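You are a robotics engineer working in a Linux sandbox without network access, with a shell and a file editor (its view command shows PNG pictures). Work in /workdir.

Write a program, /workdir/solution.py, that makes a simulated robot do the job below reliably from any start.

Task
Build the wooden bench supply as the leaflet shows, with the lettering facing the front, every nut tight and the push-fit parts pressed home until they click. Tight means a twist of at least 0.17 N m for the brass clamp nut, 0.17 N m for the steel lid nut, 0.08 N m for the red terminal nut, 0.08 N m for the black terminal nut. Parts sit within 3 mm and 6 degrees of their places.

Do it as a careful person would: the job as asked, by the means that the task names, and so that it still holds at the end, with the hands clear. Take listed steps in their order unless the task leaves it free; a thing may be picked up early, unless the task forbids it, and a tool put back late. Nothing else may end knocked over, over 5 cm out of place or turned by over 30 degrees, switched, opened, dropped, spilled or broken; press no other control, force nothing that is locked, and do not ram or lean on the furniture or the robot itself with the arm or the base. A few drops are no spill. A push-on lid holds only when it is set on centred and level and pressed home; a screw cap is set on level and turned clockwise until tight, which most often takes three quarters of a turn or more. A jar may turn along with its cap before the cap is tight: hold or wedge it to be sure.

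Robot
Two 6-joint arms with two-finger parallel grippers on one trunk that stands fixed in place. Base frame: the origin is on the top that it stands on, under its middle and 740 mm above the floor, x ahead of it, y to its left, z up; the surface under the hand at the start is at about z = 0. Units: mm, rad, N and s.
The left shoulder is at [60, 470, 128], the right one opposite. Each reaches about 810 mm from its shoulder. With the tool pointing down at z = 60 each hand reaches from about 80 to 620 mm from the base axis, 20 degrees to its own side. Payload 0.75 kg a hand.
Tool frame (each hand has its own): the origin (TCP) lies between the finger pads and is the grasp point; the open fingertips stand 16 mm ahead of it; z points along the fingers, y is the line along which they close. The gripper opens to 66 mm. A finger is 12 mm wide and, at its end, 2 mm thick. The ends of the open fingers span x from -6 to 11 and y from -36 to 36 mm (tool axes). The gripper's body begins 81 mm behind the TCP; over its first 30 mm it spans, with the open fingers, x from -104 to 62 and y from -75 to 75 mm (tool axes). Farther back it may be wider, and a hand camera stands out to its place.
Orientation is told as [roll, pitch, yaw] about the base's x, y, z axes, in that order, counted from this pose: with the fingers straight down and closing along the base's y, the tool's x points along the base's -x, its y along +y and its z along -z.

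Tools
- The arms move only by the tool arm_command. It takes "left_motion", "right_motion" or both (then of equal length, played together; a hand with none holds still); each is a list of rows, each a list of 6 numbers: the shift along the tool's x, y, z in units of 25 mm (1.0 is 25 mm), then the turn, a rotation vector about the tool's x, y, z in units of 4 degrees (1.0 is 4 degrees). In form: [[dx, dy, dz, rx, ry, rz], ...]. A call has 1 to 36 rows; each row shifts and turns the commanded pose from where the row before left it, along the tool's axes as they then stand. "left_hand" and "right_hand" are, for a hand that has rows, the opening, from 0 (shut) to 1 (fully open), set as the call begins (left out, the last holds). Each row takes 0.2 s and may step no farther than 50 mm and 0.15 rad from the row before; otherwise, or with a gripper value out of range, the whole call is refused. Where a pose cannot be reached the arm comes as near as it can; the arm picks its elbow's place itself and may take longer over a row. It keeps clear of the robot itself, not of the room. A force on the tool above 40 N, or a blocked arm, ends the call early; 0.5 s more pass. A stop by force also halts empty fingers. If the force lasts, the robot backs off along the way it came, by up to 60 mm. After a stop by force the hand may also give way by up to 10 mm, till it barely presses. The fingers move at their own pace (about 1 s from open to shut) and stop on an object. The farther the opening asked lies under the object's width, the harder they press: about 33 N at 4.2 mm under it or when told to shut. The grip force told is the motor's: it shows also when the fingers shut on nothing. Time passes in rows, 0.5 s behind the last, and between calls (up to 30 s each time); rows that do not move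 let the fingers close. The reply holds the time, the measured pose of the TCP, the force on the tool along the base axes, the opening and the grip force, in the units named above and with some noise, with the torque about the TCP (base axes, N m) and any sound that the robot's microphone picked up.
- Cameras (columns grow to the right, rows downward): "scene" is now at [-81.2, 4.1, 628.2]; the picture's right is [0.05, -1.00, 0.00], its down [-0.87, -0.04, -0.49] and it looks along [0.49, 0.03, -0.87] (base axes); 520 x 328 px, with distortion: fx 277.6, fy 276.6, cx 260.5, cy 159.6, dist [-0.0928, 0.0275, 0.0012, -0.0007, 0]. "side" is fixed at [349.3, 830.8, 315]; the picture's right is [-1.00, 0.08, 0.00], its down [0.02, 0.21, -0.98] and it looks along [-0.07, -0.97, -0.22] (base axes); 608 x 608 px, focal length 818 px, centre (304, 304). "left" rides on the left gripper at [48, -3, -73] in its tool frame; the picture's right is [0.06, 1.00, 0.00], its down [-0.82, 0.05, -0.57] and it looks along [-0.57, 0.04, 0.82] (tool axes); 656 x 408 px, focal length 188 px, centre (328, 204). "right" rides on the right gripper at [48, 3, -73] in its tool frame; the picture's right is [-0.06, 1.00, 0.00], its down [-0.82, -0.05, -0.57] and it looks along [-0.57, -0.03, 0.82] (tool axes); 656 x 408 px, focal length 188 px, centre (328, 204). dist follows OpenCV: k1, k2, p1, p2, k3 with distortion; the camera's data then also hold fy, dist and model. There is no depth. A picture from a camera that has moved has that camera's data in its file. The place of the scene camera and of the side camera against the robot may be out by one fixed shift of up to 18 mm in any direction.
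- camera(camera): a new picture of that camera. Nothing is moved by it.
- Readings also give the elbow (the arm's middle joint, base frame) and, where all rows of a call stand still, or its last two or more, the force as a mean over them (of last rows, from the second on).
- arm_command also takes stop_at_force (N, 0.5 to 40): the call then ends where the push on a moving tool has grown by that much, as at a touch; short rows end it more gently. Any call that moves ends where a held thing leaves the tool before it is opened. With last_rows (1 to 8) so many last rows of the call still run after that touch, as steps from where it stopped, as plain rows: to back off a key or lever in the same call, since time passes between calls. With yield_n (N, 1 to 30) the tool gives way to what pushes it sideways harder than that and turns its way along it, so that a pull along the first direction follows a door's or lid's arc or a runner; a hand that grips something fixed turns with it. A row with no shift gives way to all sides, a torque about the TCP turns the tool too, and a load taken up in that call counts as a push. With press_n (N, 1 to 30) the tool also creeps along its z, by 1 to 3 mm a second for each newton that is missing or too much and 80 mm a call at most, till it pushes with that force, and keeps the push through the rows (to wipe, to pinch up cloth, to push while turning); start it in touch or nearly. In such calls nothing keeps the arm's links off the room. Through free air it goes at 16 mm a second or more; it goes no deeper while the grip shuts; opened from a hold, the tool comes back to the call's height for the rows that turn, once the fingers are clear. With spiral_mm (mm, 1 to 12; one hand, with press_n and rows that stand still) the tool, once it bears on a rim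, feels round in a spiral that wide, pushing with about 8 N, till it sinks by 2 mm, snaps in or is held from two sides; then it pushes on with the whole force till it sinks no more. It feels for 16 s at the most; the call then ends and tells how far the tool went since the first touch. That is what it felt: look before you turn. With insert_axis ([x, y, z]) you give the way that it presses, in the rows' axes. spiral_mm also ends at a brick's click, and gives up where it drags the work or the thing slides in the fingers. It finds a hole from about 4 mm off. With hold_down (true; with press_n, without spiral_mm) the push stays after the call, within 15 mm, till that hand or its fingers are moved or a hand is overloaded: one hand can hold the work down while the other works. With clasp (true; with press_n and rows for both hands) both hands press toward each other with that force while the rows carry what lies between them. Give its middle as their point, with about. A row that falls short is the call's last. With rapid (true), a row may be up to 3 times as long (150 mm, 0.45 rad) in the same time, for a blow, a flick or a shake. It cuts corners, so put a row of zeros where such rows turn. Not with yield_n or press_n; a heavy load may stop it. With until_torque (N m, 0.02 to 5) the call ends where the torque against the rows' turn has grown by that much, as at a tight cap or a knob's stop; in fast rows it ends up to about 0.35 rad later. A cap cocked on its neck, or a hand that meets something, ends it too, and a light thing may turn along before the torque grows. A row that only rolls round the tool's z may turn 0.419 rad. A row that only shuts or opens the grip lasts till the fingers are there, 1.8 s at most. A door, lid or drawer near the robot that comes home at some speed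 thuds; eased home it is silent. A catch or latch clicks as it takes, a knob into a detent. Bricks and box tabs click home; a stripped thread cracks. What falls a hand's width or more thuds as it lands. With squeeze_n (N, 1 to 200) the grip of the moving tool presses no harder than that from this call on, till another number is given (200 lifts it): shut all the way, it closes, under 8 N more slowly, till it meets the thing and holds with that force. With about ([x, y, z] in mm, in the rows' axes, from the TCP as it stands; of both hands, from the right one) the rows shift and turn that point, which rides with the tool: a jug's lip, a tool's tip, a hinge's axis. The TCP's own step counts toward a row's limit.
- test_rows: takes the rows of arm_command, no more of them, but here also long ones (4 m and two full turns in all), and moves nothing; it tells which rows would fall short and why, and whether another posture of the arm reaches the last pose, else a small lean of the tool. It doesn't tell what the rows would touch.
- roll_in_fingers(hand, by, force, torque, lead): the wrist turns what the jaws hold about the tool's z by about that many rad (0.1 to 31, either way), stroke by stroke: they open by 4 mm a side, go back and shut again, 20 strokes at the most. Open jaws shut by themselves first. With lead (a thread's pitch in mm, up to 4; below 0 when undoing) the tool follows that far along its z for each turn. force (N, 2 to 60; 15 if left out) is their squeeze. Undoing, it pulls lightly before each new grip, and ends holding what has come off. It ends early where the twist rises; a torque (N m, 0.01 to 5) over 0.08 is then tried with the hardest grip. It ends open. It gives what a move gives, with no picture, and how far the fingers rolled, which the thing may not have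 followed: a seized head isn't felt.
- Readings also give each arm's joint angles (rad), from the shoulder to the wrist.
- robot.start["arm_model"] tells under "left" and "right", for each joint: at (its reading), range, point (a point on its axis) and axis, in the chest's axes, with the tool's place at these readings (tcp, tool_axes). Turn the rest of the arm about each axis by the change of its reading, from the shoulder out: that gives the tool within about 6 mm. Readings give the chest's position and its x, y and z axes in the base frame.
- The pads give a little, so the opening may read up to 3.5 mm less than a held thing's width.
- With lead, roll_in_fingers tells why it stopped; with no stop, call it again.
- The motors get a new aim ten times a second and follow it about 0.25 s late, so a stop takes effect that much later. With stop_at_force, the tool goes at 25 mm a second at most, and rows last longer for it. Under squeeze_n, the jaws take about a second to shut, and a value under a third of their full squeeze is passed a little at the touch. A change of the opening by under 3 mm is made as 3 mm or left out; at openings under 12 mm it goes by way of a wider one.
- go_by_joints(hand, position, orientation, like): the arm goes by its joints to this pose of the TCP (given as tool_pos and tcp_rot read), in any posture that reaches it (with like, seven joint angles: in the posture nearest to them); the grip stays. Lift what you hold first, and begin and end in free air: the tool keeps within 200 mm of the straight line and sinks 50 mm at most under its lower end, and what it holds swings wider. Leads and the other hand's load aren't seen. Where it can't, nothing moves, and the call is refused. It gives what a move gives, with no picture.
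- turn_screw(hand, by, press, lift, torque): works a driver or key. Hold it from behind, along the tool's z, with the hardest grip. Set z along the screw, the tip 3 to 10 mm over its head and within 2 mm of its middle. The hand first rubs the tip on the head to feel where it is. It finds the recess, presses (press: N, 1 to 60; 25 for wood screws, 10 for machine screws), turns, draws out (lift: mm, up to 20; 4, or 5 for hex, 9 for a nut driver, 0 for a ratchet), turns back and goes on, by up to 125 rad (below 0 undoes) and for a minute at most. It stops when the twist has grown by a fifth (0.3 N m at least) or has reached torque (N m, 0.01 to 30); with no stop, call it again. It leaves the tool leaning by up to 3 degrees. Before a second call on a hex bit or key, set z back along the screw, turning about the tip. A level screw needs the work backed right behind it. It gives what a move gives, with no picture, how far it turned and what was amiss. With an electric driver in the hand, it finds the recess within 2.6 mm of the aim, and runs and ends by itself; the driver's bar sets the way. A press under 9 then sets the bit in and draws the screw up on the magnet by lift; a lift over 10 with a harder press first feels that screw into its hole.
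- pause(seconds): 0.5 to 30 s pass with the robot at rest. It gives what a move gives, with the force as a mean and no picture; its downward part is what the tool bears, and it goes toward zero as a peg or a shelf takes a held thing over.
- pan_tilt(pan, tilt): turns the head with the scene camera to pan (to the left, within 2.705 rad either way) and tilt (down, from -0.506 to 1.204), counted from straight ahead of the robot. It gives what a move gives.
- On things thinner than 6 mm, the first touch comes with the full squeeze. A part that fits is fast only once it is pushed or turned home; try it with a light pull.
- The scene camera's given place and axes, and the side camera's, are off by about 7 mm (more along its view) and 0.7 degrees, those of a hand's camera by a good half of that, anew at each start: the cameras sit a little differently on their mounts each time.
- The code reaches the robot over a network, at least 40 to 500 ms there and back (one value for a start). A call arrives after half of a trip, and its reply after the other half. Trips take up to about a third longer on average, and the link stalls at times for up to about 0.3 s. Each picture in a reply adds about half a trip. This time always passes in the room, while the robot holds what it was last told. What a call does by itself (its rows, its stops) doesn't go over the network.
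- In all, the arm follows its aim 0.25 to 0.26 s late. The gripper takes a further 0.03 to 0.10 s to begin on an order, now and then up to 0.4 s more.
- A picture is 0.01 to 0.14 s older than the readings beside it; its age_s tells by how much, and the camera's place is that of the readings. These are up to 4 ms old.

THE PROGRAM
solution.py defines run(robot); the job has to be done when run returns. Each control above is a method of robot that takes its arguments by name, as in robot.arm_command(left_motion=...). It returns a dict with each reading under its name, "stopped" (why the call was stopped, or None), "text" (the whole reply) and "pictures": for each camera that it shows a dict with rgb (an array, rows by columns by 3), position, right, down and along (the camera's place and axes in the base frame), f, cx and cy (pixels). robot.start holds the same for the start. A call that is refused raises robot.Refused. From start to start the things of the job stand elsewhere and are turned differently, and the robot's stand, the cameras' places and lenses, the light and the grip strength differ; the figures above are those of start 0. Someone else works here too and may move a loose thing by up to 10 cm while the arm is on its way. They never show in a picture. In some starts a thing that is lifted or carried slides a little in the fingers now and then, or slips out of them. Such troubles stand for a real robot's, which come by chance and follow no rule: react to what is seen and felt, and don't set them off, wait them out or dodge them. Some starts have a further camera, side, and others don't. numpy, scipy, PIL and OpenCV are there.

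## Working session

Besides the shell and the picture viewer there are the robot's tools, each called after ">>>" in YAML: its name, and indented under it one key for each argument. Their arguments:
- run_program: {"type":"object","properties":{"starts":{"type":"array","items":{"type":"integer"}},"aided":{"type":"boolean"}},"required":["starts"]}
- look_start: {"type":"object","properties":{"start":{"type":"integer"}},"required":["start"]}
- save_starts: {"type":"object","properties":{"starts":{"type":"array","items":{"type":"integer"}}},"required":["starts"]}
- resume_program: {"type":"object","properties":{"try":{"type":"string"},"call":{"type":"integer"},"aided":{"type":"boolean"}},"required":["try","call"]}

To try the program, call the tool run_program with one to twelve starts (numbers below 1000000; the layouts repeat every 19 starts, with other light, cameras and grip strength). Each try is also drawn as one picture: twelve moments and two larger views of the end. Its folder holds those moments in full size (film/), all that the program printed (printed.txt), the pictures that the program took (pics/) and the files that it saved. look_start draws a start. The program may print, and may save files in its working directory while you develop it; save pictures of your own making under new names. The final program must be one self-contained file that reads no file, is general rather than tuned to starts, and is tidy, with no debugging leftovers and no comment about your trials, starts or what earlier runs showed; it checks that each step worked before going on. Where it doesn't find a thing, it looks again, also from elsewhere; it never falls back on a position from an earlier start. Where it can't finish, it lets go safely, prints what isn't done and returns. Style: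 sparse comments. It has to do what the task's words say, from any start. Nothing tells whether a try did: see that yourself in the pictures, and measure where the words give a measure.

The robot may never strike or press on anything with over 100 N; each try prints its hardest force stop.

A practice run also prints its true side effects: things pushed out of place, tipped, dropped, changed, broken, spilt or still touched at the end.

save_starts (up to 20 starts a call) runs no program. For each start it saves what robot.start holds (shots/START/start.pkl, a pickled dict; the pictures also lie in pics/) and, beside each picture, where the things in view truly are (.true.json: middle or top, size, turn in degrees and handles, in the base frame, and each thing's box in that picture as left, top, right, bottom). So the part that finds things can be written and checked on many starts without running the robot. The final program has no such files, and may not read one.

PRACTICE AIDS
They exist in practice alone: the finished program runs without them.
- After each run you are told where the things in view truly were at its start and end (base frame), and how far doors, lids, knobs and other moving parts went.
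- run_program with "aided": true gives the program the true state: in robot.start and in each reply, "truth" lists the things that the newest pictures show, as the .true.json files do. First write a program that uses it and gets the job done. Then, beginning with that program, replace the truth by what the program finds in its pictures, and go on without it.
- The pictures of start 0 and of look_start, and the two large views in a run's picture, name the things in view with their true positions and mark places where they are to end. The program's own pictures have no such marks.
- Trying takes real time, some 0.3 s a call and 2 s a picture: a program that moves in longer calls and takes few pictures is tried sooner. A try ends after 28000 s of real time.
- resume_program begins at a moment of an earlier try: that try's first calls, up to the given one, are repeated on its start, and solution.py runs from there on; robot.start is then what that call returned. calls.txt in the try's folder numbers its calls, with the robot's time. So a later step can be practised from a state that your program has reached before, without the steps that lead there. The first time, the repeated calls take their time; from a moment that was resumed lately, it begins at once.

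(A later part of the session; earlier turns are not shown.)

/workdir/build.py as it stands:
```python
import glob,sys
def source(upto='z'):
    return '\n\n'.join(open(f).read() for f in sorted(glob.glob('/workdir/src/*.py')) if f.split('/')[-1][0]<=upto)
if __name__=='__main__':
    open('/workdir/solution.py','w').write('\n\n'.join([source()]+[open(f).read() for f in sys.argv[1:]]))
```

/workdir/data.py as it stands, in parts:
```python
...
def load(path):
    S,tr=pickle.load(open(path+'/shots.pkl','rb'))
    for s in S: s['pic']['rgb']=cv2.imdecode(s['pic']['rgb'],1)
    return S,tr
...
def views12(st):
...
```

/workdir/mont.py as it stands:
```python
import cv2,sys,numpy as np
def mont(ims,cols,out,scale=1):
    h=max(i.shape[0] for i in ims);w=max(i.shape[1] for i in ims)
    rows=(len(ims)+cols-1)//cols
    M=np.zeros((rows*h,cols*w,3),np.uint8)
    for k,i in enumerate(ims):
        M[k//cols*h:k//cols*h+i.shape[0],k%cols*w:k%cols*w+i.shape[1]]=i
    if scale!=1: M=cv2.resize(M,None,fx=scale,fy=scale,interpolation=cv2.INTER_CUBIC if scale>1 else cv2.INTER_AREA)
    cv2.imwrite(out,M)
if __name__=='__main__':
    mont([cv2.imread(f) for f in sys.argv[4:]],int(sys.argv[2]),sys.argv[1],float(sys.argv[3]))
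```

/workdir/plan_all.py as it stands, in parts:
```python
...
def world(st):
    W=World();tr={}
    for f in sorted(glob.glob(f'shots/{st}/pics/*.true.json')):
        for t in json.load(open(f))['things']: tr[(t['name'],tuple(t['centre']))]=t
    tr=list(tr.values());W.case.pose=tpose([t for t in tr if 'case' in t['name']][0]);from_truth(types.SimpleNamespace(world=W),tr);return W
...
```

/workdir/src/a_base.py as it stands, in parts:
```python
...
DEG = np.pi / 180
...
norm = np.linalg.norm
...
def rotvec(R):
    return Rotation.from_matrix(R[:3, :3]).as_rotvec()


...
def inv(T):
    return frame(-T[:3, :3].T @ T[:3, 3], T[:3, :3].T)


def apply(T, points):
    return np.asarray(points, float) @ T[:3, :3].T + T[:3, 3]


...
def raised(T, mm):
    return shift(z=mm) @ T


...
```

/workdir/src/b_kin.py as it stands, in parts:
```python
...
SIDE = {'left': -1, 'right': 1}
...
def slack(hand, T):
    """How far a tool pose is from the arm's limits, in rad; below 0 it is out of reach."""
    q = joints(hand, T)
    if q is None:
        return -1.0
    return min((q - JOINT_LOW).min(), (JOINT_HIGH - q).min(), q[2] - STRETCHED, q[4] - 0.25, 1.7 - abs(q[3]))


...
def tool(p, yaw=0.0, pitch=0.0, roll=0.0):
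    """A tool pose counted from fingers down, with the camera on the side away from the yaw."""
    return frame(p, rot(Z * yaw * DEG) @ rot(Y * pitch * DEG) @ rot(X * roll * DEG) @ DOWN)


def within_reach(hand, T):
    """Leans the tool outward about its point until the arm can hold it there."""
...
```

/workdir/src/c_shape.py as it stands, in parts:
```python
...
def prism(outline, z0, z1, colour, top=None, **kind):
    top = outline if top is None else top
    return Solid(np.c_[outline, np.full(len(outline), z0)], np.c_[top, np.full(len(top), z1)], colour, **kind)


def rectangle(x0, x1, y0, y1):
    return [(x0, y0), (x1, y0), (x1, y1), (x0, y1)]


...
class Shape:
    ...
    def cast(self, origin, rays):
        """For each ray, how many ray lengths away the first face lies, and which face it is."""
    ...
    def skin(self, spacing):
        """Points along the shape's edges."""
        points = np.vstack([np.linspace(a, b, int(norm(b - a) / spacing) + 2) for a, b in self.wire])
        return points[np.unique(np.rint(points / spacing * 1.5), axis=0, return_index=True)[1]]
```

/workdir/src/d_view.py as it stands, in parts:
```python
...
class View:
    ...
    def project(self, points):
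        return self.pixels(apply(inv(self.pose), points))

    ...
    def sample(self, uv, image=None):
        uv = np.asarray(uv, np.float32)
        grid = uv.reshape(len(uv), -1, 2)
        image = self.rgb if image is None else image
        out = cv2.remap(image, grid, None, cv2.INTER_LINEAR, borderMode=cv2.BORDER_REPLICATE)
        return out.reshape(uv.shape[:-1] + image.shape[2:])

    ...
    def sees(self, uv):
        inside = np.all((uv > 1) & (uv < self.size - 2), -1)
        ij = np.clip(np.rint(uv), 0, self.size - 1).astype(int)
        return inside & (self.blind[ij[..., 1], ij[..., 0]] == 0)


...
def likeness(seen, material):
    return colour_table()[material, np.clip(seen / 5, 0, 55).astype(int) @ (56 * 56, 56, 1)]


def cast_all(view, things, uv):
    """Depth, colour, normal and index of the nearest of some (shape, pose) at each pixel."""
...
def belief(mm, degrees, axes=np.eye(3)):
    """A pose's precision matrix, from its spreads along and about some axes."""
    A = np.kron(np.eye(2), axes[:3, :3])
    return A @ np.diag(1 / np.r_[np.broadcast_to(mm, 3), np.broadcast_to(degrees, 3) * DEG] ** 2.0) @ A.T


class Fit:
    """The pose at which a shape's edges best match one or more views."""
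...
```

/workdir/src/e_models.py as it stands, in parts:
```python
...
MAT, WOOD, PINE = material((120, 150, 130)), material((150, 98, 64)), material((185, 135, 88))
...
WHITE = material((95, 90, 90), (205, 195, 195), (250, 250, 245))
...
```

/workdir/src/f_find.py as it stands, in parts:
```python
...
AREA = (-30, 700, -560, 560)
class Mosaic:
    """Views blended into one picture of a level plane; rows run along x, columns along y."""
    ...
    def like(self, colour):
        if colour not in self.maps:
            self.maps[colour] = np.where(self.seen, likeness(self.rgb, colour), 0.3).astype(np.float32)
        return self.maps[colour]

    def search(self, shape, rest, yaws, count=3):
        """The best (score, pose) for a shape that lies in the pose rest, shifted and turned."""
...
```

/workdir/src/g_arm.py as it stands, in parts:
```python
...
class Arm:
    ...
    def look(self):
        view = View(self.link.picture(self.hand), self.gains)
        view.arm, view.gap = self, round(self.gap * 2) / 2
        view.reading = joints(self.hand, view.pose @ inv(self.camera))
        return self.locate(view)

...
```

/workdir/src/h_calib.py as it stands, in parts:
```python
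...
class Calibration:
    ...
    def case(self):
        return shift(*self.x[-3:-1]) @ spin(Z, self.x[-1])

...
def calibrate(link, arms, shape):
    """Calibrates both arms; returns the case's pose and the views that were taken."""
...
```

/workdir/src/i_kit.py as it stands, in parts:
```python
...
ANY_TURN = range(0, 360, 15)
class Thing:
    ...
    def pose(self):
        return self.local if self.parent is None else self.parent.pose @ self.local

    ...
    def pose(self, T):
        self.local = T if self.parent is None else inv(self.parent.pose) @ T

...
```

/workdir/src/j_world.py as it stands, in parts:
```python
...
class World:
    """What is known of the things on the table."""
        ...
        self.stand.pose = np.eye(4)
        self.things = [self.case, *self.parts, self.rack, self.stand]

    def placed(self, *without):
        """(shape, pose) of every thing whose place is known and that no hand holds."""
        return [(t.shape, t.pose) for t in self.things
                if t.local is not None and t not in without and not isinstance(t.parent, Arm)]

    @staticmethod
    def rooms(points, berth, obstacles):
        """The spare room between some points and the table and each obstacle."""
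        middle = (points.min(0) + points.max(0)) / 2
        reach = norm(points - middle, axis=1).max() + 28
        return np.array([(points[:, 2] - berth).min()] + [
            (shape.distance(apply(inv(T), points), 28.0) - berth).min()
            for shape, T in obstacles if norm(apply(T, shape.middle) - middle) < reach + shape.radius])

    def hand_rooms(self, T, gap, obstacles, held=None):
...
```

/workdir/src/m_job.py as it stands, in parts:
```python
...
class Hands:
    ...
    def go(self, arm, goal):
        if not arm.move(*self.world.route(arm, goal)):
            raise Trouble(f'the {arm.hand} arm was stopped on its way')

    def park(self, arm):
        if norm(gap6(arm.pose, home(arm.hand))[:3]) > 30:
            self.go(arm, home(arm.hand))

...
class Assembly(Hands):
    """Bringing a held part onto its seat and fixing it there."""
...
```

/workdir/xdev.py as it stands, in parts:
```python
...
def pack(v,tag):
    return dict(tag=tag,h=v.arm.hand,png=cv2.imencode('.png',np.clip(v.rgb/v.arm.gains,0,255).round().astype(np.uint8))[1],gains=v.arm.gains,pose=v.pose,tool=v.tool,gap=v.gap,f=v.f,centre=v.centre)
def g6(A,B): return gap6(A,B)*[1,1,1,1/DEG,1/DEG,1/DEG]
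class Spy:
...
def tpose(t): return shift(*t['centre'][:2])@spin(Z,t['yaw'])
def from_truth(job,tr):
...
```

View /workdir/start0/pics/000_scene.png

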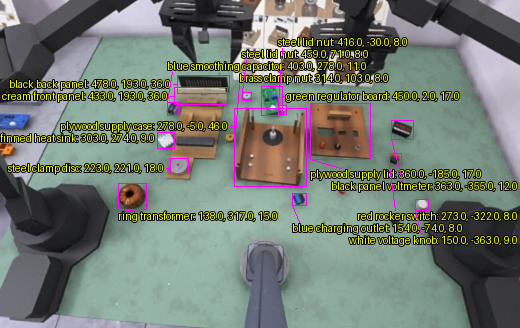

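```bash
cd /workdir; cat data.py dev.py show.py e2.py; ls runs | tr '\n' ' '; cat runs/027*/printed.txt | tail -60; python3 -c "
import json
for t in json.load(open('shots/7/pics/000_scene.true.json'))['things']: print({k:v for k,v in t.items() if k not in ('box',)})" | cut -c1-260
```

```text
from dev import *
def rpose(r,h): return frame(r[h+'_tool_pos'],Rotation.from_euler('xyz',r[h+'_tcp_rot']).as_matrix()@DOWN)
def load(path):
    S,tr=pickle.load(open(path+'/shots.pkl','rb'))
    for s in S: s['pic']['rgb']=cv2.imdecode(s['pic']['rgb'],1)
    return S,tr
def tpose(t): return shift(*t['centre'][:2])@spin(Z,t['yaw'])
def mask(v,T,gap):
    uv=np.mgrid[2:408:4,2:656:4][::-1].reshape(2,-1).T
    hit=cast_all(v,[(fingers(gap),T)],uv)[3].reshape(102,164)>=0
    v.blind=cv2.resize(cv2.dilate(hit.astype(np.uint8),np.ones((3,3))),(656,408),interpolation=cv2.INTER_NEAREST)
def balance(views):
    M=Mosaic(views,0,step=6);g=M.rgb[M.seen];g=g[(g[:,1]>g[:,0]*1.05)&(g[:,1]>g[:,2]*.97)&(g.min(1)>50)];return np.float32(LOOKS[MAT][1]/np.median(g,0))
def views12(st):
    S,tr=load(f'runs/012_start{st}');C=pickle.load(open(f'v/cal{st}.pkl','rb'))[0];V=[]
    for s,c in zip(S[1:],C):
        if s['tag']=='gap': continue
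        v=View(s['pic']);v.pose=c[2];v.hand=s['h'];mask(v,c[3],66);V.append(v)
    for h in SIDE:
        g=balance([v for v in V if v.hand==h])
        for v in V:
            if v.hand==h: v.rgb*=g
    return V,tr
def crop(v,c,half,size=300):
    u=v.project(np.array(c,float));z=apply(inv(v.pose),c)[2];r=half*v.f/z
    M=np.array([[-size/2/r,0,size/2+u[0]*size/2/r],[0,-size/2/r,size/2+u[1]*size/2/r]])
    return np.clip(cv2.warpAffine(v.rgb,M,(size,size),flags=cv2.INTER_CUBIC),0,255).astype(np.uint8)[...,::-1].copy()
def nearest(V,c,n,r=20):
    V=[v for v in V if v.sees(v.project(np.array(c)+r*np.array([[0,0,0],[1,0,0],[-1,0,0],[0,1,0],[0,-1,0]]))).all()]
    return sorted(V,key=lambda v:norm(v.pose[:3,3]-c))[:n]
def named(tr,n): return [t for t in tr if n in t['name']][0]
def rectify(v,T,x0,x1,y0,y1,z,s=8,grid=10):
    x,y=np.meshgrid(np.arange(x0,x1,1/s),np.arange(y1,y0,-1/s));uv=v.project(apply(T,np.dstack([x,y,x*0+z]))).astype(np.float32)
    im=np.clip(cv2.remap(v.rgb,uv,None,cv2.INTER_CUBIC),0,255).astype(np.uint8)[...,::-1].copy()
    if grid:
        for a in range(int(np.ceil(x0/grid))*grid,int(x1),grid):
            cv2.putText(im,str(a),(int((a-x0)*s)-8,10),0,.33,(0,255,255),1)
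            for b in range(int(np.ceil(y0/grid))*grid,int(y1),grid): cv2.drawMarker(im,(int((a-x0)*s),int((y1-b)*s)),(0,255,255),0,4)
        for b in range(int(np.ceil(y0/grid))*grid,int(y1),grid): cv2.putText(im,str(b),(0,int((y1-b)*s)+3),0,.33,(0,255,255),1)
    return im
def unpack(d):
    v=View(dict(rgb=cv2.imdecode(d['png'],1),f=d['f'],cx=d['centre'][0]+.5,cy=d['centre'][1]+.5,position=d['pose'][:3,3],right=d['pose'][:3,0],down=d['pose'][:3,1],along=d['pose'][:3,2]),d['gains'])
    v.tool,v.gap,v.tag,v.hand=d['tool'],d['gap'],d['tag'],d['h'];v.hide([(fingers(v.gap),v.tool)]);return v
def views(path,tag=None): return [unpack(d) for d in pickle.load(open(path+'/views.pkl','rb')) if tag is None or d['tag']==tag]
def truth_of(st,name):
    return [x for x in json.load(open(f'/workdir/shots/{st}/pics/000_scene.true.json'))['things'] if name in x['name']]
def seeing(V,c,r,n):
    W=[v for v in V if v.sees(v.project(c+r*np.array([[0,0,0],[1,0,0],[-1,0,0],[0,1,0],[0,-1,0]]))).all()]
    return sorted(W,key=lambda v:norm(v.pose[:3,3]-c))[:n]
def sheet(ims,n,size=240,name='a'):
    ims=[cv2.resize(i,(size,size),interpolation=cv2.INTER_AREA) for i in ims];ims+=[ims[0]*0]*(-len(ims)%n)
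    cv2.imwrite(f'/workdir/v/{name}.png',np.vstack([np.hstack(ims[k:k+n]) for k in range(0,len(ims),n)]))
import glob,pickle,json,time
for _f in sorted(glob.glob('/workdir/src/*.py')): exec(compile(open(_f).read(),_f,'exec'))
from mont import mont
np.set_printoptions(precision=2,suppress=True,linewidth=170)
def overlay(view,items,scale=3,roi=None,pad=14,flip=True,size=None,label=None):
    "items: list of (shape,T) or (shape,T,others)"
    os_=[Outline(view,it[0],it[1],it[2] if len(it)>2 else (),1.0) for it in items]
    uvs=[view.project(apply(it[1],o.points)) for o,it in zip(os_,items)]
    if roi is None:
        u=uvs[0] if len(uvs) and len(uvs[0]) else np.array([[0,0],view.size])
        lo=np.maximum(u.min(0)-pad,0).astype(int);hi=np.minimum(u.max(0)+pad,view.size).astype(int)
    else: lo,hi=np.array(roi[:2]),np.array(roi[2:])
    if size: scale=size/max(hi-lo)
    im=np.clip(view.rgb[lo[1]:hi[1],lo[0]:hi[0],::-1],0,255).astype(np.uint8)
    im=cv2.resize(im,None,fx=scale,fy=scale,interpolation=cv2.INTER_CUBIC)
    for k,uv in enumerate(uvs):
        for p in np.rint((uv-lo+.5)*scale-.5).astype(int):
            if 0<=p[0]<im.shape[1] and 0<=p[1]<im.shape[0]: cv2.circle(im,tuple(p),0 if scale<5 else 1,[(0,255,255),(255,0,255),(255,255,0),(0,255,0)][k%4],-1)
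    im=np.ascontiguousarray(im[::-1,::-1]) if flip else im
    if label: cv2.putText(im,str(label),(3,14),0,.5,(0,0,0),3);cv2.putText(im,str(label),(3,14),0,.5,(255,255,255),1)
    return im
def rough_blind(v):
    dark=(cv2.GaussianBlur(v.rgb,(0,0),1).max(2)<75).astype(np.uint8)
    dark=cv2.morphologyEx(dark,cv2.MORPH_OPEN,np.ones((3,3)))
    m=np.zeros_like(dark)
    for poly in ([(0,205),(90,195),(180,195),(268,168),(274,190),(215,380),(200,408),(0,408)],[(656,205),(566,195),(476,195),(388,168),(382,190),(441,380),(456,408),(656,408)]):
        cv2.fillPoly(m,[np.array(poly)],1)
    v.blind=cv2.dilate(m,np.ones((9,9)))
def fit_params(make,params,free,obs,prior_sd=1.0,rounds=3,span=2,pose_prior=None):
    """obs: list of [views,T,others]; refines poses and params jointly"""
    p0=dict(params)
    for it in range(rounds):
        shape=make(params);alts=[make({**params,k:params[k]+0.05}) for k in free]
        H=np.eye(len(free))/prior_sd**2;g=np.array([(p0[k]-params[k])/prior_sd**2 for k in free])
        sc=[]
        for ob in obs:
            pr=belief(20,8) if pose_prior is None else pose_prior(ob[1])
            F=Fit(shape,ob[0],ob[1],pr,ob[2],spans=(span+1,span),spacing=1.5);ob[1]=T=F.pose;sc.append(F.score)
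            A=[];W=[];R=[]
            for o in F.outlines:
                off,w,J=o.pull(T,0.5*span)
                Jp=np.array([(((o.on(a)-o.points)@T[:3,:3].T)*J[:,:3]).sum(1)/0.05 for a in alts]).T
                A.append(np.c_[J,Jp]);W.append(w);R.append(off)
            if not A: continue
            A=np.vstack(A);W=np.concatenate(W);R=np.concatenate(R)
            M=A.T@(A*W[:,None]);b=A.T@(W*R);M[:6,:6]+=pr
            K=M[6:,:6]@np.linalg.inv(M[:6,:6]);H+=M[6:,6:]-K@M[:6,6:];g+=b[6:]-K@b[:6]
        d=np.linalg.solve(H,g)
        for k,x in zip(free,d): params[k]=params[k]+x
    sd=np.sqrt(np.diag(np.linalg.inv(H)))
    print('score',np.array(sc));print(', '.join(f'{k}={params[k]:.2f}({s:.2f})' for k,s in zip(free,sd)))
    return params
import sys,glob,cv2,numpy as np
# show.py run pattern... : overlays of a run side by side
run=sorted(glob.glob('/workdir/runs/*'+sys.argv[1]))[-1];size=260
fs=sorted({f for p in sys.argv[2:] or [''] for f in glob.glob(f'{run}/o/*{p}*')})
t=[]
for f in fs:
    im=cv2.imread(f);h=im.shape[0];t+=[cv2.resize(im[:,k:k+h],(size,size),interpolation=cv2.INTER_AREA) for k in range(0,im.shape[1],h)]
n=min(6,len(t));t+=[t[0]*0]*(-len(t)%n)
cv2.imwrite('/workdir/v/a.png',np.vstack([np.hstack(t[k:k+n]) for k in range(0,len(t),n)]));print(len(fs))
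np.set_printoptions(precision=1,suppress=True,linewidth=170)
import pickle
EYE=unit([-.35,0,.94])
def eye_pose(hand,target,distance,lean_out,lean_side,turn):
    yaw=heading(np.asarray(target)-shoulder(hand))
    R=rot(Z*yaw*DEG)@rot(-Y*lean_out*DEG)@rot(X*lean_side*DEG)@rot(Z*turn*DEG)@DOWN@lean(EYE,Z)
    return frame(target-R@(EYE*distance+[48,0,-73]),R)
def run(robot):
    L=Link(robot);S=[]
    tr={t['name']:t for t in robot.start['truth']}
    c=np.array(tr['plywood supply case']['centre'],float);c[2]=30
    def shot(a,tag):
        p=L.picture(a.hand if a else 'scene');p=dict(p,rgb=cv2.imencode('.png',p['rgb'])[1])
        S.append(dict(tag=tag,h=a and a.hand,pic=p,r={k:v for k,v in L.reply.items() if k not in('pictures','truth')}))
    A={h:Arm(L,h) for h in SIDE}
    home=lambda h:tool((200,-SIDE[h]*400,230),SIDE[h]*40)
    for h,a in A.items(): a.move(home(h))
    L.call('pan_tilt',pan=0.0,tilt=1.0);shot(None,'scene')
    for h,a in A.items():
        s=SIDE[h]
        for g in(12,38,66): a.grip(g);shot(a,'gap')
        for d,o,sd,t in[(280,25,0,0),(230,15,0,-70),(275,35,20,-110),(260,40,-20,-40),(215,10,0,20),(260,45,15,50),(240,15,-20,100),(250,25,20,130),(230,30,-15,0)]:
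            T=within_reach(h,eye_pose(h,c,d,o,s*sd,s*t))
            if slack(h,T)<0 or T[2,3]<125: print('skip',h,d,o,sd,t,T[:3,3],slack(h,T));continue
            a.move(T);shot(a,'case')
        for x,y,yaw in[(150,60,0),(300,60,0),(430,60,0),(430,220,0),(430,380,0),(290,380,0),(290,220,0),(150,220,0),(200,330,90),(160,160,150)]:
            T=within_reach(h,tool((x,-s*y,165),s*yaw,-10))
            if slack(h,T)<0: print('skip',h,x,y,slack(h,T));continue
            a.move(T);shot(a,'survey')
        a.move(home(h))
    pickle.dump((S,robot.start['truth']),open('shots.pkl','wb'))
002_start1 003_start0 004_start0 005_start0 006_start0 007_start0 007_start16 008_start0 009_start0 010_start0 011_start0 012_start10 012_start13 012_start16 012_start2 012_start3 012_start8 013_start15 013_start7 014_start8 015_start13 015_start7 016_start7 017_start7 018_start7 019_start7 020_start7 021_start7 022_start7 023_start7 024_start7 025_start7 026_start7 027_start7      roll 2.25 lag 0.040 tw 0.52 [ 0.5 -0.8 -1.2] [-3. -5.  9.] 22.3 
   nut at -0.2 [[47.0, 63.0]]
([([0.0, 42.0, 55.0], 'yaw', -118, 'tilt', 0, [47.0, 63.0])], [300.0, -68.0], -90.0)
ck brass 245
board left cost 1.2
 measure board 0.29 [-2.1  0.7  1.   0.5  0.2 -0.5]
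  gap 8.7 vs plan [ 1.  -0.1  1.3 -0.1  0.5 -0.1]
ck board_over 274
  #280 close_in(5) [ 0.4 -0.3  8.1 -0.2 -0.7  0.1]
     dip 5.1 2 0 [ 0.7 -0.7  5.4] [ 2. -3.  9.] 
     dip 2.4 4 0 [ 0.7 -0.6  5.4] [ 1. -1. 10.] 
     dip 2.4 5 1.2 [ 1.  -0.5  2. ] [ 2. -6. 12.] 
     seen [-0.7 -0.7  2.6 -0.5  1.4 -0.6]
     dip 2.6 2 0 [-0.7 -0.7  2.6] [ 2. -6. 10.] 
     dip 2.6 5 0 [-0.7 -0.7  2.5] [ 2. -5. 12.] 
     dip 2.5 6 1.2 [-0.6 -0.5  2.4] [ 2. -5. 13.] 
     dip 2.4 9 2 [-0.7 -0.7  1.6] [-3.  6. 13.] 
lower 1.6250571046359994
([([1.0, -36.0, 30.0], 'yaw', 0, 'tilt', 2, [20.0, 40.0])], [300.0, -68.0], -90.0)
ck board 292
back panel left cost 3.3
 measure back panel 0.62 [-2.3  2.9 -1.1  0.6  0.3  0.5]
  gap 1.7 vs plan [ 0.2 -0.3  0.3 -0.1 -0.6 -0.1]
ck back_over 310
  #315 close_in(4) [-0.1 -0.1 62.8  0.3  0.2  0. ]
     dip 7.8 2 0 [ 0.3 -1.3 59.6] [-6. 11.  2.] 
     dip 4.6 4 0 [ 0.3  0.2 53.4] [-6. 12.  5.] 
     seen [-0.3  0.5 52.9 -0.7  1.3 -0.1]
   ! case moved [ 2.  1. -3.] by call 319
     dip 5.0 2 0 [ 1.1  2.1 15.4] [ 0.  4. 11.] 
     dip 5.0 5 0 [ 0.8  2.3 12.9] [-2.  8.  9.] 
     dip 5.0 6 1.2 [-0.5  1.5  3.8] [-2.  4.  1.] 
     dip 3.8 9 2 [-0.4  1.  -2.3] [ 3.  1. 12.] 
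lower -2.2891897961042798
([([0.6, 79.0, 42.0], 'yaw', 0, 'tilt', 0, [12.0, 72.0])], [302.0, -67.0], -91.0)
ck back 327
front panel left cost 1.0
 measure front panel 0.70 [-6.4  3.6 -0.3  0.   0.1  0.8]
  gap 1.7 vs plan [-0.5 -0.2 -1.  -0.3  1.3 -0.2]
ck front_over 346
  #351 close_in(5) [ 1.3  0.1 64.1  0.  -0.8 -0. ]
     dip 9.0 2 0 [ 1.   0.1 61.3] [-2.  8.  5.] 
     dip 6.3 4 0 [ 0.7 -0.  55.9] [-2.  6.  8.] 
     dip 1.0 5 1.2 [ 0.1 -0.5 49. ] [-1.  1.  4.] 
     seen [-0.5 -1.2 47.9 -0.  -1.1 -0.1]
     dip 5.0 2 0 [-1.  -1.1 14.6] [-3. 12. 13.] 
     dip 5.0 5 0 [-1.5 -1.3  8.9] [-2.  9.  8.] 
     dip 5.0 6 1.2 [-1.7 -1.4  5.9] [-0.  2. 11.] 
     dip 5.0 9 2 [-2.  -1.5  5.6] [ 1. -1. 20.] 
lower 5.61553870656714
([([0.4, -79.0, 42.0], 'yaw', 0, 'tilt', 1, [12.0, 72.0])], [302.0, -67.0], -91.0)
ck front 364
lid right cost 0.5
 measure lid 0.50 [0.6 1.1 0.  0.  0.2 0.7]
  gap 11.3 vs plan [-0.8 -0.6 -1.1  0.7 -0.   0.2]
ck lid_over 383
  #386 close_in(2) [ 0.4 -0.  23.6  0.3  0.4  0.3]
     dip 8.6 2 0 [ 1.  -0.4 11.1] [-3. -4. -1.] 
Trouble('the case is not where it was')
([([1.0, -1.0, 97.0], 'yaw', 0, 'tilt', 1, [78.0, 116.0])], [302.0, -67.0], -91.0)
{'name': 'plywood supply case', 'centre': [301.0, -66.0, 46.0], 'size': [150.0, 170.0, 92.0], 'yaw': -89.0, 'tilt': 0, 'foot_top_z': [0.0, 92.0]}
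{'name': 'ring transformer', 'centre': [153.0, 69.0, 15.0], 'size': [57.0, 56.0, 30.0], 'yaw': -88.0, 'tilt': 0, 'foot_top_z': [0.0, 30.0]}
{'name': 'steel clamp disc', 'centre': [245.0, 185.0, 18.0], 'size': [44.0, 42.0, 4.0], 'yaw': -87.0, 'tilt': 0, 'foot_top_z': [16.0, 20.0]}
{'name': 'green regulator board', 'centre': [130.0, 174.0, 8.0], 'size': [104.0, 42.0, 16.0], 'yaw': -130.0, 'tilt': 0, 'foot_top_z': [0.0, 16.0]}
{'name': 'cream front panel', 'centre': [456.0, 170.0, 36.0], 'size': [139.0, 3.0, 60.0], 'yaw': -87.0, 'tilt': 0, 'foot_top_z': [6.0, 66.0]}
{'name': 'black back panel', 'centre': [501.0, 173.0, 36.0], 'size': [139.0, 3.0, 60.0], 'yaw': -87.0, 'tilt': 0, 'foot_top_z': [6.0, 66.0]}
{'name': 'plywood supply lid', 'centre': [396.0, -333.0, 17.0], 'size': [150.0, 170.0, 34.0], 'yaw': -88.0, 'tilt': 0, 'foot_top_z': [0.0, 34.0]}
{'name': 'brass clamp nut', 'centre': [238.0, 64.0, 8.0], 'size': [24.0, 23.0, 16.0], 'yaw': 22.0, 'tilt': 0, 'foot_top_z': [0.0, 16.0]}
{'name': 'blue smoothing capacitor', 'centre': [191.0, 267.0, 11.0], 'size': [22.0, 21.0, 35.0], 'yaw': -45.0, 'tilt': 90, 'foot_top_z': [0.0, 21.0]}
{'name': 'finned heat sink', 'centre': [259.0, 234.0, 9.0], 'size': [32.0, 18.0, 35.0], 'yaw': 3.0, 'tilt': 103, 'foot_top_z': [-4.0, 22.0]}
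{'name': 'steel lid nut', 'centre': [384.0, 40.0, 8.0], 'size': [22.0, 21.0, 15.0], 'yaw': 89.0, 'tilt': 0, 'foot_top_z': [0.0, 15.0]}
{'name': 'steel lid nut', 'centre': [375.0, -204.0, 8.0], 'size': [22.0, 21.0, 15.0], 'yaw': -78.0, 'tilt': 0, 'foot_top_z': [0.0, 15.0]}
{'name': 'black panel voltmeter', 'centre': [227.0, -265.0, 12.0], 'size': [49.0, 30.0, 23.0], 'yaw': 16.0, 'tilt': 0, 'foot_top_z': [0.0, 23.0]}
{'name': 'red rocker switch', 'centre': [305.0, -218.0, 8.0], 'size': [16.0, 22.0, 24.0], 'yaw': -47.0, 'tilt': 82, 'foot_top_z': [-2.0, 18.0]}
{'name': 'blue charging outlet', 'centre': [115.0, -353.0, 8.0], 'size': [24.0, 16.0, 21.0], 'yaw': 114.0, 'tilt': 79, 'foot_top_z': [-2.0, 17.0]}
{'name': 'white voltage knob', 'centre': [54.0, -68.0, 9.0], 'size': [22.0, 22.0, 17.0], 'yaw': -142.0, 'tilt': 0, 'foot_top_z': [0.0, 17.0]}
```

```bash
cd /workdir; cat > t.py <<'E'
from data import *
ims=[]
for st in (13,16):
    V,tr=views12(st);print(len(V))
    M=Mosaic(V,12,step=1.4);ims.append(np.clip(M.rgb,0,255).astype(np.uint8)[::-1,::-1,::-1])
cv2.imwrite('v/a.png',np.vstack(ims))
E
python3 t.py
```

```text
38
38
```

View /workdir/v/a.png

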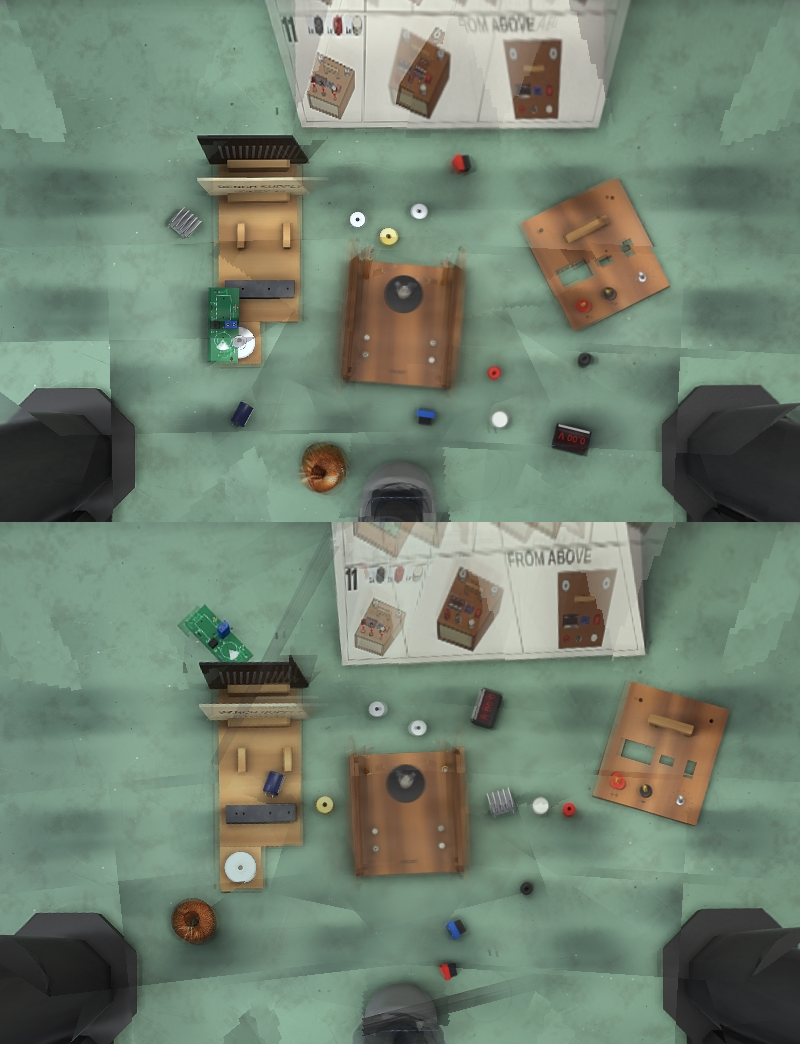

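```bash
cd /workdir; cat >> src/f_find.py <<'E'


def nearest_views(views, point, radius, count):
    """The closest views that show all around a point."""
    around = point + radius * np.array([0 * X, X, -X, Y, -Y])
    cost = [norm(v.pose[:3, 3] - point) * (3 - 2 * v.sees(v.project(around)).mean()) if v.sees(v.project(point)) else np.inf
            for v in views]
    return [views[k] for k in np.argsort(cost)[:count] if cost[k] < np.inf]


def colour_match(views, shape, T, others):
    """How much better a shape explains the colours within its outline than their background does, and those around it."""
    inside, around = [], []
    for view in views:
        uv = view.project(apply(T, shape.corners))
        low, high = np.clip([uv.min(0), uv.max(0)], 0, view.size)
        step = max(np.sqrt(np.prod(high - low) / 500), 0.5)
        grid = np.stack(np.meshgrid(*(np.arange(a - 4 - 5 * step, b + 4 + 5 * step, step) for a, b in zip(low, high))), -1)
        uv = grid.reshape(-1, 2)
        _, colour, _, which = cast_all(view, [(shape, T), *others], uv)
        behind = np.maximum(cast_all(view, others, uv)[1], MAT)
        away = step * cv2.distanceTransform((which != 0).astype(np.uint8).reshape(grid.shape[:2]), cv2.DIST_L2, 3).ravel()
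        seen, visible = view.sample(uv), view.sees(uv)
        background = likeness(seen, behind)
        inside += list((likeness(seen, np.maximum(colour, MAT)) - 0.5 * background * (behind != colour))[visible & (which == 0)])
        own = np.max([likeness(seen, c) for c in np.unique(shape.colour)], 0)
        around += list(np.maximum(background, 1 - own)[visible & (away > 1.5) & (away < 3 + 4 * step)])
    return (np.mean(inside), np.mean(around)) if inside and around else (0.0, 0.0)


def leaflet_solids(mosaic):
    """A slab that holds the leaning leaflet, from the white sheet at the far side of the mat."""
    white = (mosaic.like(WHITE) > np.maximum(mosaic.like(MAT), 0.5)).astype(np.uint8)
    white[:int((440 - mosaic.corner[0]) / mosaic.step)] = 0
    white = cv2.morphologyEx(cv2.morphologyEx(white, cv2.MORPH_CLOSE, np.ones((5, 5))), cv2.MORPH_OPEN, np.ones((9, 9)))
    _, label, stats, _ = cv2.connectedComponentsWithStats(white)
    wide = np.flatnonzero(stats[1:, cv2.CC_STAT_WIDTH] * mosaic.step > 200) + 1
    points = np.argwhere(np.isin(label, wide)) * mosaic.step + mosaic.corner
    x = points[:, 0].min(initial=720)
    y0, y1 = np.percentile(points[points[:, 0] < x + 50, 1], (0, 100)) if len(points) else (-200, 200)
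    return [prism(rectangle(x, x + 200, y0, y1), 0, 300, WHITE, rectangle(x + 150, x + 200, y0, y1))]
E
cat > src/j_zfind.py <<'E'
# ---------------------------------------------------------------- finding things

class Finder:
    """Finds things in calibrated views, given what the world already knows."""

    def __init__(self, world, views, area=AREA):
        self.world, self.views, self.area = world, views, area

    @functools.lru_cache(None)
    def mosaic(self, level):
        return Mosaic(self.views, level, self.area)

    def judge(self, thing, guess, mm=6.0, tilt=3.0, count=3):
        """Fits a thing near a guessed pose; returns a score and the pose."""
        middle = apply(guess, thing.shape.middle)
        views = nearest_views(self.views, middle, 0.7 * thing.shape.radius, count)
        others = self.world.near(middle, thing.shape.radius + 40, thing)
        prior = belief((mm, mm, 2), (tilt, tilt, 0.1 if thing.turns is ANY_TURN else 10))
        fit = Fit(thing.shape, views, guess, prior, others, (mm, 3, 2), spacing=max(1.5, thing.shape.radius / 30))
        inside, around = colour_match(views, thing.shape, fit.pose, others)
        self.last = fit.score, inside, around
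        return (fit.score + inside) / 2 * around, fit.pose

    def candidates(self, thing, count=4):
        found = []
        for rest in thing.rests:
            yaws = (0,) if thing.turns is ANY_TURN and abs(rest[2, 2]) > 0.9 else range(0, 360, 6 if thing.shape.radius > 45 else 15)
            level = min(round(apply(rest, thing.shape.middle)[2] / 6) * 6, 12)
            for _, T in self.mosaic(level).search(thing.shape, rest, yaws, count):
                rise = self.world.support(thing, T)
                for z in {0.0, rise} if rise < 30 else ():
                    found.append((*self.judge(thing, raised(T, z)), self.last))
        return found
E
python3 - <<'E'
import re
s=open('/workdir/src/j_world.py').read()
s=s.replace('''    @staticmethod
    def rooms(''','''    def near(self, point, reach, *without):
        return [(s, T) for s, T in self.placed(*without) if norm(apply(T, s.middle) - point) < s.radius + reach]

    def support(self, thing, T):
        """How far a thing must rise from pose T to lie on top of the others."""
        points, rise = apply(T, thing.shape.skin(5.0)), 0.0
        sky = points.mean(0) + 3000 * Z
        for shape, P in self.near(points.mean(0), thing.shape.radius, thing):
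            depth = shape.cast(apply(inv(P), sky), (points - sky) @ P[:3, :3])[0]
            rise = max(rise, 3000 * (1 - np.percentile(np.minimum(depth, 1), 4)))
        return rise

    @staticmethod
    def rooms(''')
open('/workdir/src/j_world.py','w').write(s)
E
cat > det.py <<'E'
from data import *
import sys,types
exec(open('xdev.py').read())
np.set_printoptions(precision=2,suppress=True,linewidth=170)
def truth_world(tr):
    W=World();W.case.pose=tpose([t for t in tr if 'case' in t['name']][0]);from_truth(types.SimpleNamespace(world=W),tr);return W
if __name__=='__main__':
  for st in map(int,sys.argv[1:]):
    V,tr=views12(st);TW=truth_world(tr);W=World();W.case.pose=TW.case.pose;F=Finder(W,V)
    L=leaflet_solids(F.mosaic(0));print('start',st,'leaflet',L[0].low[:,:2].ravel())
    for k,t in enumerate(W.things):
        if t.name in('case','stand') or not t.rests: continue
        t0=time.time();C=sorted(F.candidates(t),key=lambda c:-c[0])
        def who(T):
            m=apply(T,t.shape.middle);d,u=min(((norm((u.middle-m)[:2]),u) for u in TW.things if u.local is not None),key=lambda a:a[0])
            return u.name[:5]+('*%.0f/%.0f'%(norm(u.middle-m),norm(rotvec(inv(u.pose)@T))/DEG if t.turns is not ANY_TURN else 0) if u.name==t.name else '') if d<25 else '%d,%d'%tuple(m[:2])
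        print(' %-8s'%t.name[:8],' | '.join('%.2f %s %s'%(s,who(T),np.array(l) if j==0 else '') for j,(s,T,l) in enumerate(C[:4])),'%.1fs'%(time.time()-t0))
        if t.name in('lid','rack'): t.pose=C[0][1]
E
python3 - <<'E'
s=open('/workdir/det.py').read()
s=s.replace("for k,t in enumerate(W.things):","for t in sorted(W.things,key=lambda t:-t.shape.radius):")
open('/workdir/det.py','w').write(s)
E
python3 det.py 13 16
```

```text
start 13 leaflet [ 530. -292.  730. -292.  730.  146.  530.  146.]
 rack     0.41 rack*6/1 [0.3  0.59 0.92] | 0.31 front  | 0.25 401,-267  1.9s
 lid      0.65 lid*5/1 [0.46 0.87 0.98] | 0.26 330,-239  2.7s
 board    0.40 board*4/2 [0.37 0.58 0.83] | 0.36 board*5/3  | 0.12 299,218  | 0.09 299,248  3.9s
 transfor 0.57 trans*4/0 [0.52 0.64 0.98] | 0.30 trans*5/0  | 0.04 488,154  | 0.01 484,154  0.2s
 voltmete 0.70 voltm*2/1 [0.63 0.8  0.97] | 0.44 voltm*7/1  | 0.20 back   | 0.19 489,217  0.8s
 heat sin 0.48 heat *2/178 [0.46 0.5  1.  ] | 0.29 disc  | 0.28 disc  | 0.21 294,166  0.5s
 disc     0.38 heat  [0.31 0.46 0.98] | 0.19 285,0  | 0.09 288,-9  | 0.00 288,-8  0.2s
 capacito 0.46 capac*5/4 [0.36 0.57 0.99] | 0.28 capac*5/162  | 0.13 capac*9/121  | 0.09 capac*17/29  0.6s
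 outlet   0.60 outle*2/1 [0.47 0.78 0.96] | 0.34 outle*7/2  | 0.32 outle*8/8  | 0.25 outle*10/180  0.8s
 switch   0.56 switc*4/2 [0.48 0.64 1.  ] | 0.48 switc*4/7  | 0.29 switc*5/170  | 0.23 switc*5/147  0.8s
 brass nu 0.57 brass*6/0 [0.47 0.69 0.98] | 0.25 lid n  | 0.18 676,-17  | 0.15 685,-67  0.1s
 knob     0.36 disc [0.23 0.84 0.67] | 0.33 disc  | 0.28 disc  | 0.27 disc  0.2s
 lid nut  0.69 lid n*7/0 [0.7  0.68 1.  ] | 0.61 lid n*6/0  | 0.27 297,218  | 0.26 294,157  0.2s
 lid nut  0.69 lid n*7/0 [0.7  0.68 1.  ] | 0.61 lid n*6/0  | 0.27 297,218  | 0.26 294,157  0.2s
 red nut  0.39 177,-133 [0.24 0.6  0.92] | 0.36 272,-257  | 0.34 switc  | 0.33 272,-257  0.1s
 black nu 0.71 197,-259 [0.7  0.72 1.  ] | 0.37 outle  | 0.27 502,274  | 0.21 voltm  0.1s
start 16 leaflet [ 508. -340.  708. -340.  708.   84.  508.   84.]
 rack     0.39 rack*8/1 [0.3  0.54 0.93] | 0.32 front  | 0.24 423,-401  1.6s
 lid      0.62 lid*6/1 [0.44 0.86 0.96] | 0.20 390,-332  | 0.19 366,-408  2.7s
 board    0.15 board*10/5 [0.2  0.23 0.69] | 0.12 board*21/178  | -0.02 502,255  | -0.14 301,196  3.6s
 transfor 0.53 trans*7/0 [0.49 0.59 0.97] | 0.49 trans*7/0  | 0.20 trans*17/0  | 0.10 560,-246  0.2s
 voltmete 0.54 voltm*6/2 [0.45 0.64 0.99] | 0.33 voltm*9/11  | 0.23 voltm*13/3  | 0.16 back   0.8s
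 heat sin 0.39 disc [0.09 0.92 0.77] | 0.34 disc  | 0.31 disc  | 0.25 disc  0.6s
 disc     0.56 disc*6/0 [0.32 0.94 0.89] | 0.15 297,221  | 0.03 337,-10  | 0.00 disc*17/0  0.2s
 capacito 0.34 capac*6/2 [0.24 0.51 0.91] | 0.34 capac*7/2  | 0.20 capac*11/2  | 0.18 capac*13/3  0.7s
 outlet   0.52 outle*3/0 [0.44 0.61 0.99] | 0.33 outle*3/178  | 0.32 outle*10/2  | 0.31 outle*5/2  0.8s
 switch   0.53 switc*2/2 [0.42 0.64 1.  ] | 0.53 switc*2/2  | 0.23 switc*5/158  | 0.20 296,-234  0.9s
 brass nu 0.13 trans [0.18 0.28 0.58] | 0.13 539,-256  | 0.07 456,242  0.1s
 knob     0.56 knob*3/0 [0.57 0.55 1.  ] | 0.41 lid n  | 0.16 291,159  | 0.15 290,161  0.2s
 lid nut  0.55 lid n*8/0 [0.54 0.56 1.  ] | 0.51 lid n*7/0  | 0.25 294,155  | 0.22 289,232  0.2s
 lid nut  0.55 lid n*8/0 [0.54 0.56 1.  ] | 0.51 lid n*7/0  | 0.25 294,155  | 0.22 289,232  0.2s
 red nut  0.44 297,-236 [0.28 0.67 0.92] | 0.32 337,-304  | 0.31 335,-305  | 0.25 switc  0.1s
 black nu 0.58 186,-177 [0.49 0.76 0.94] | 0.34 switc  | 0.31 outle  | 0.10 497,272  0.1s
```

```bash
cd /workdir; rm -f resume.txt; cat > e6.py <<'E'
SURVEY = [(150, 60, 0), (300, 60, 0), (430, 60, 0), (430, 220, 0), (430, 380, 0), (290, 380, 0), (290, 220, 0), (150, 220, 0), (200, 330, 90), (160, 160, 150)]
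def run(robot):
    job=Assembly(Spy(robot));W=job.world;t0=time.process_time()
    W.case.pose,V=calibrate(job.link,job.arms,W.case.shape);S=[pack(v,'case') for v in V]
    for arm in job.arms:
        s=SIDE[arm.hand]
        for x,y,yaw in SURVEY:
            T=within_reach(arm.hand,tool((x,-s*y,165),s*yaw,-10))
            if slack(arm.hand,T)>0: job.go(arm,T);S.append(pack(arm.look(),'survey'))
        job.park(arm)
    job.link.robot.camera(camera='scene')
    pickle.dump(S,open('views.pkl','wb'));pickle.dump((W.case.pose,job.link.robot.truth,robot.start['truth']),open('truth.pkl','wb'))
    c=[t for t in robot.start['truth'] if 'case' in t['name']][0]
    print(len(S),g6(tpose(c),W.case.pose),'cpu %.0f'%(time.process_time()-t0))
E
python3 build.py xdev.py e6.py
```

```text
(no output)
```

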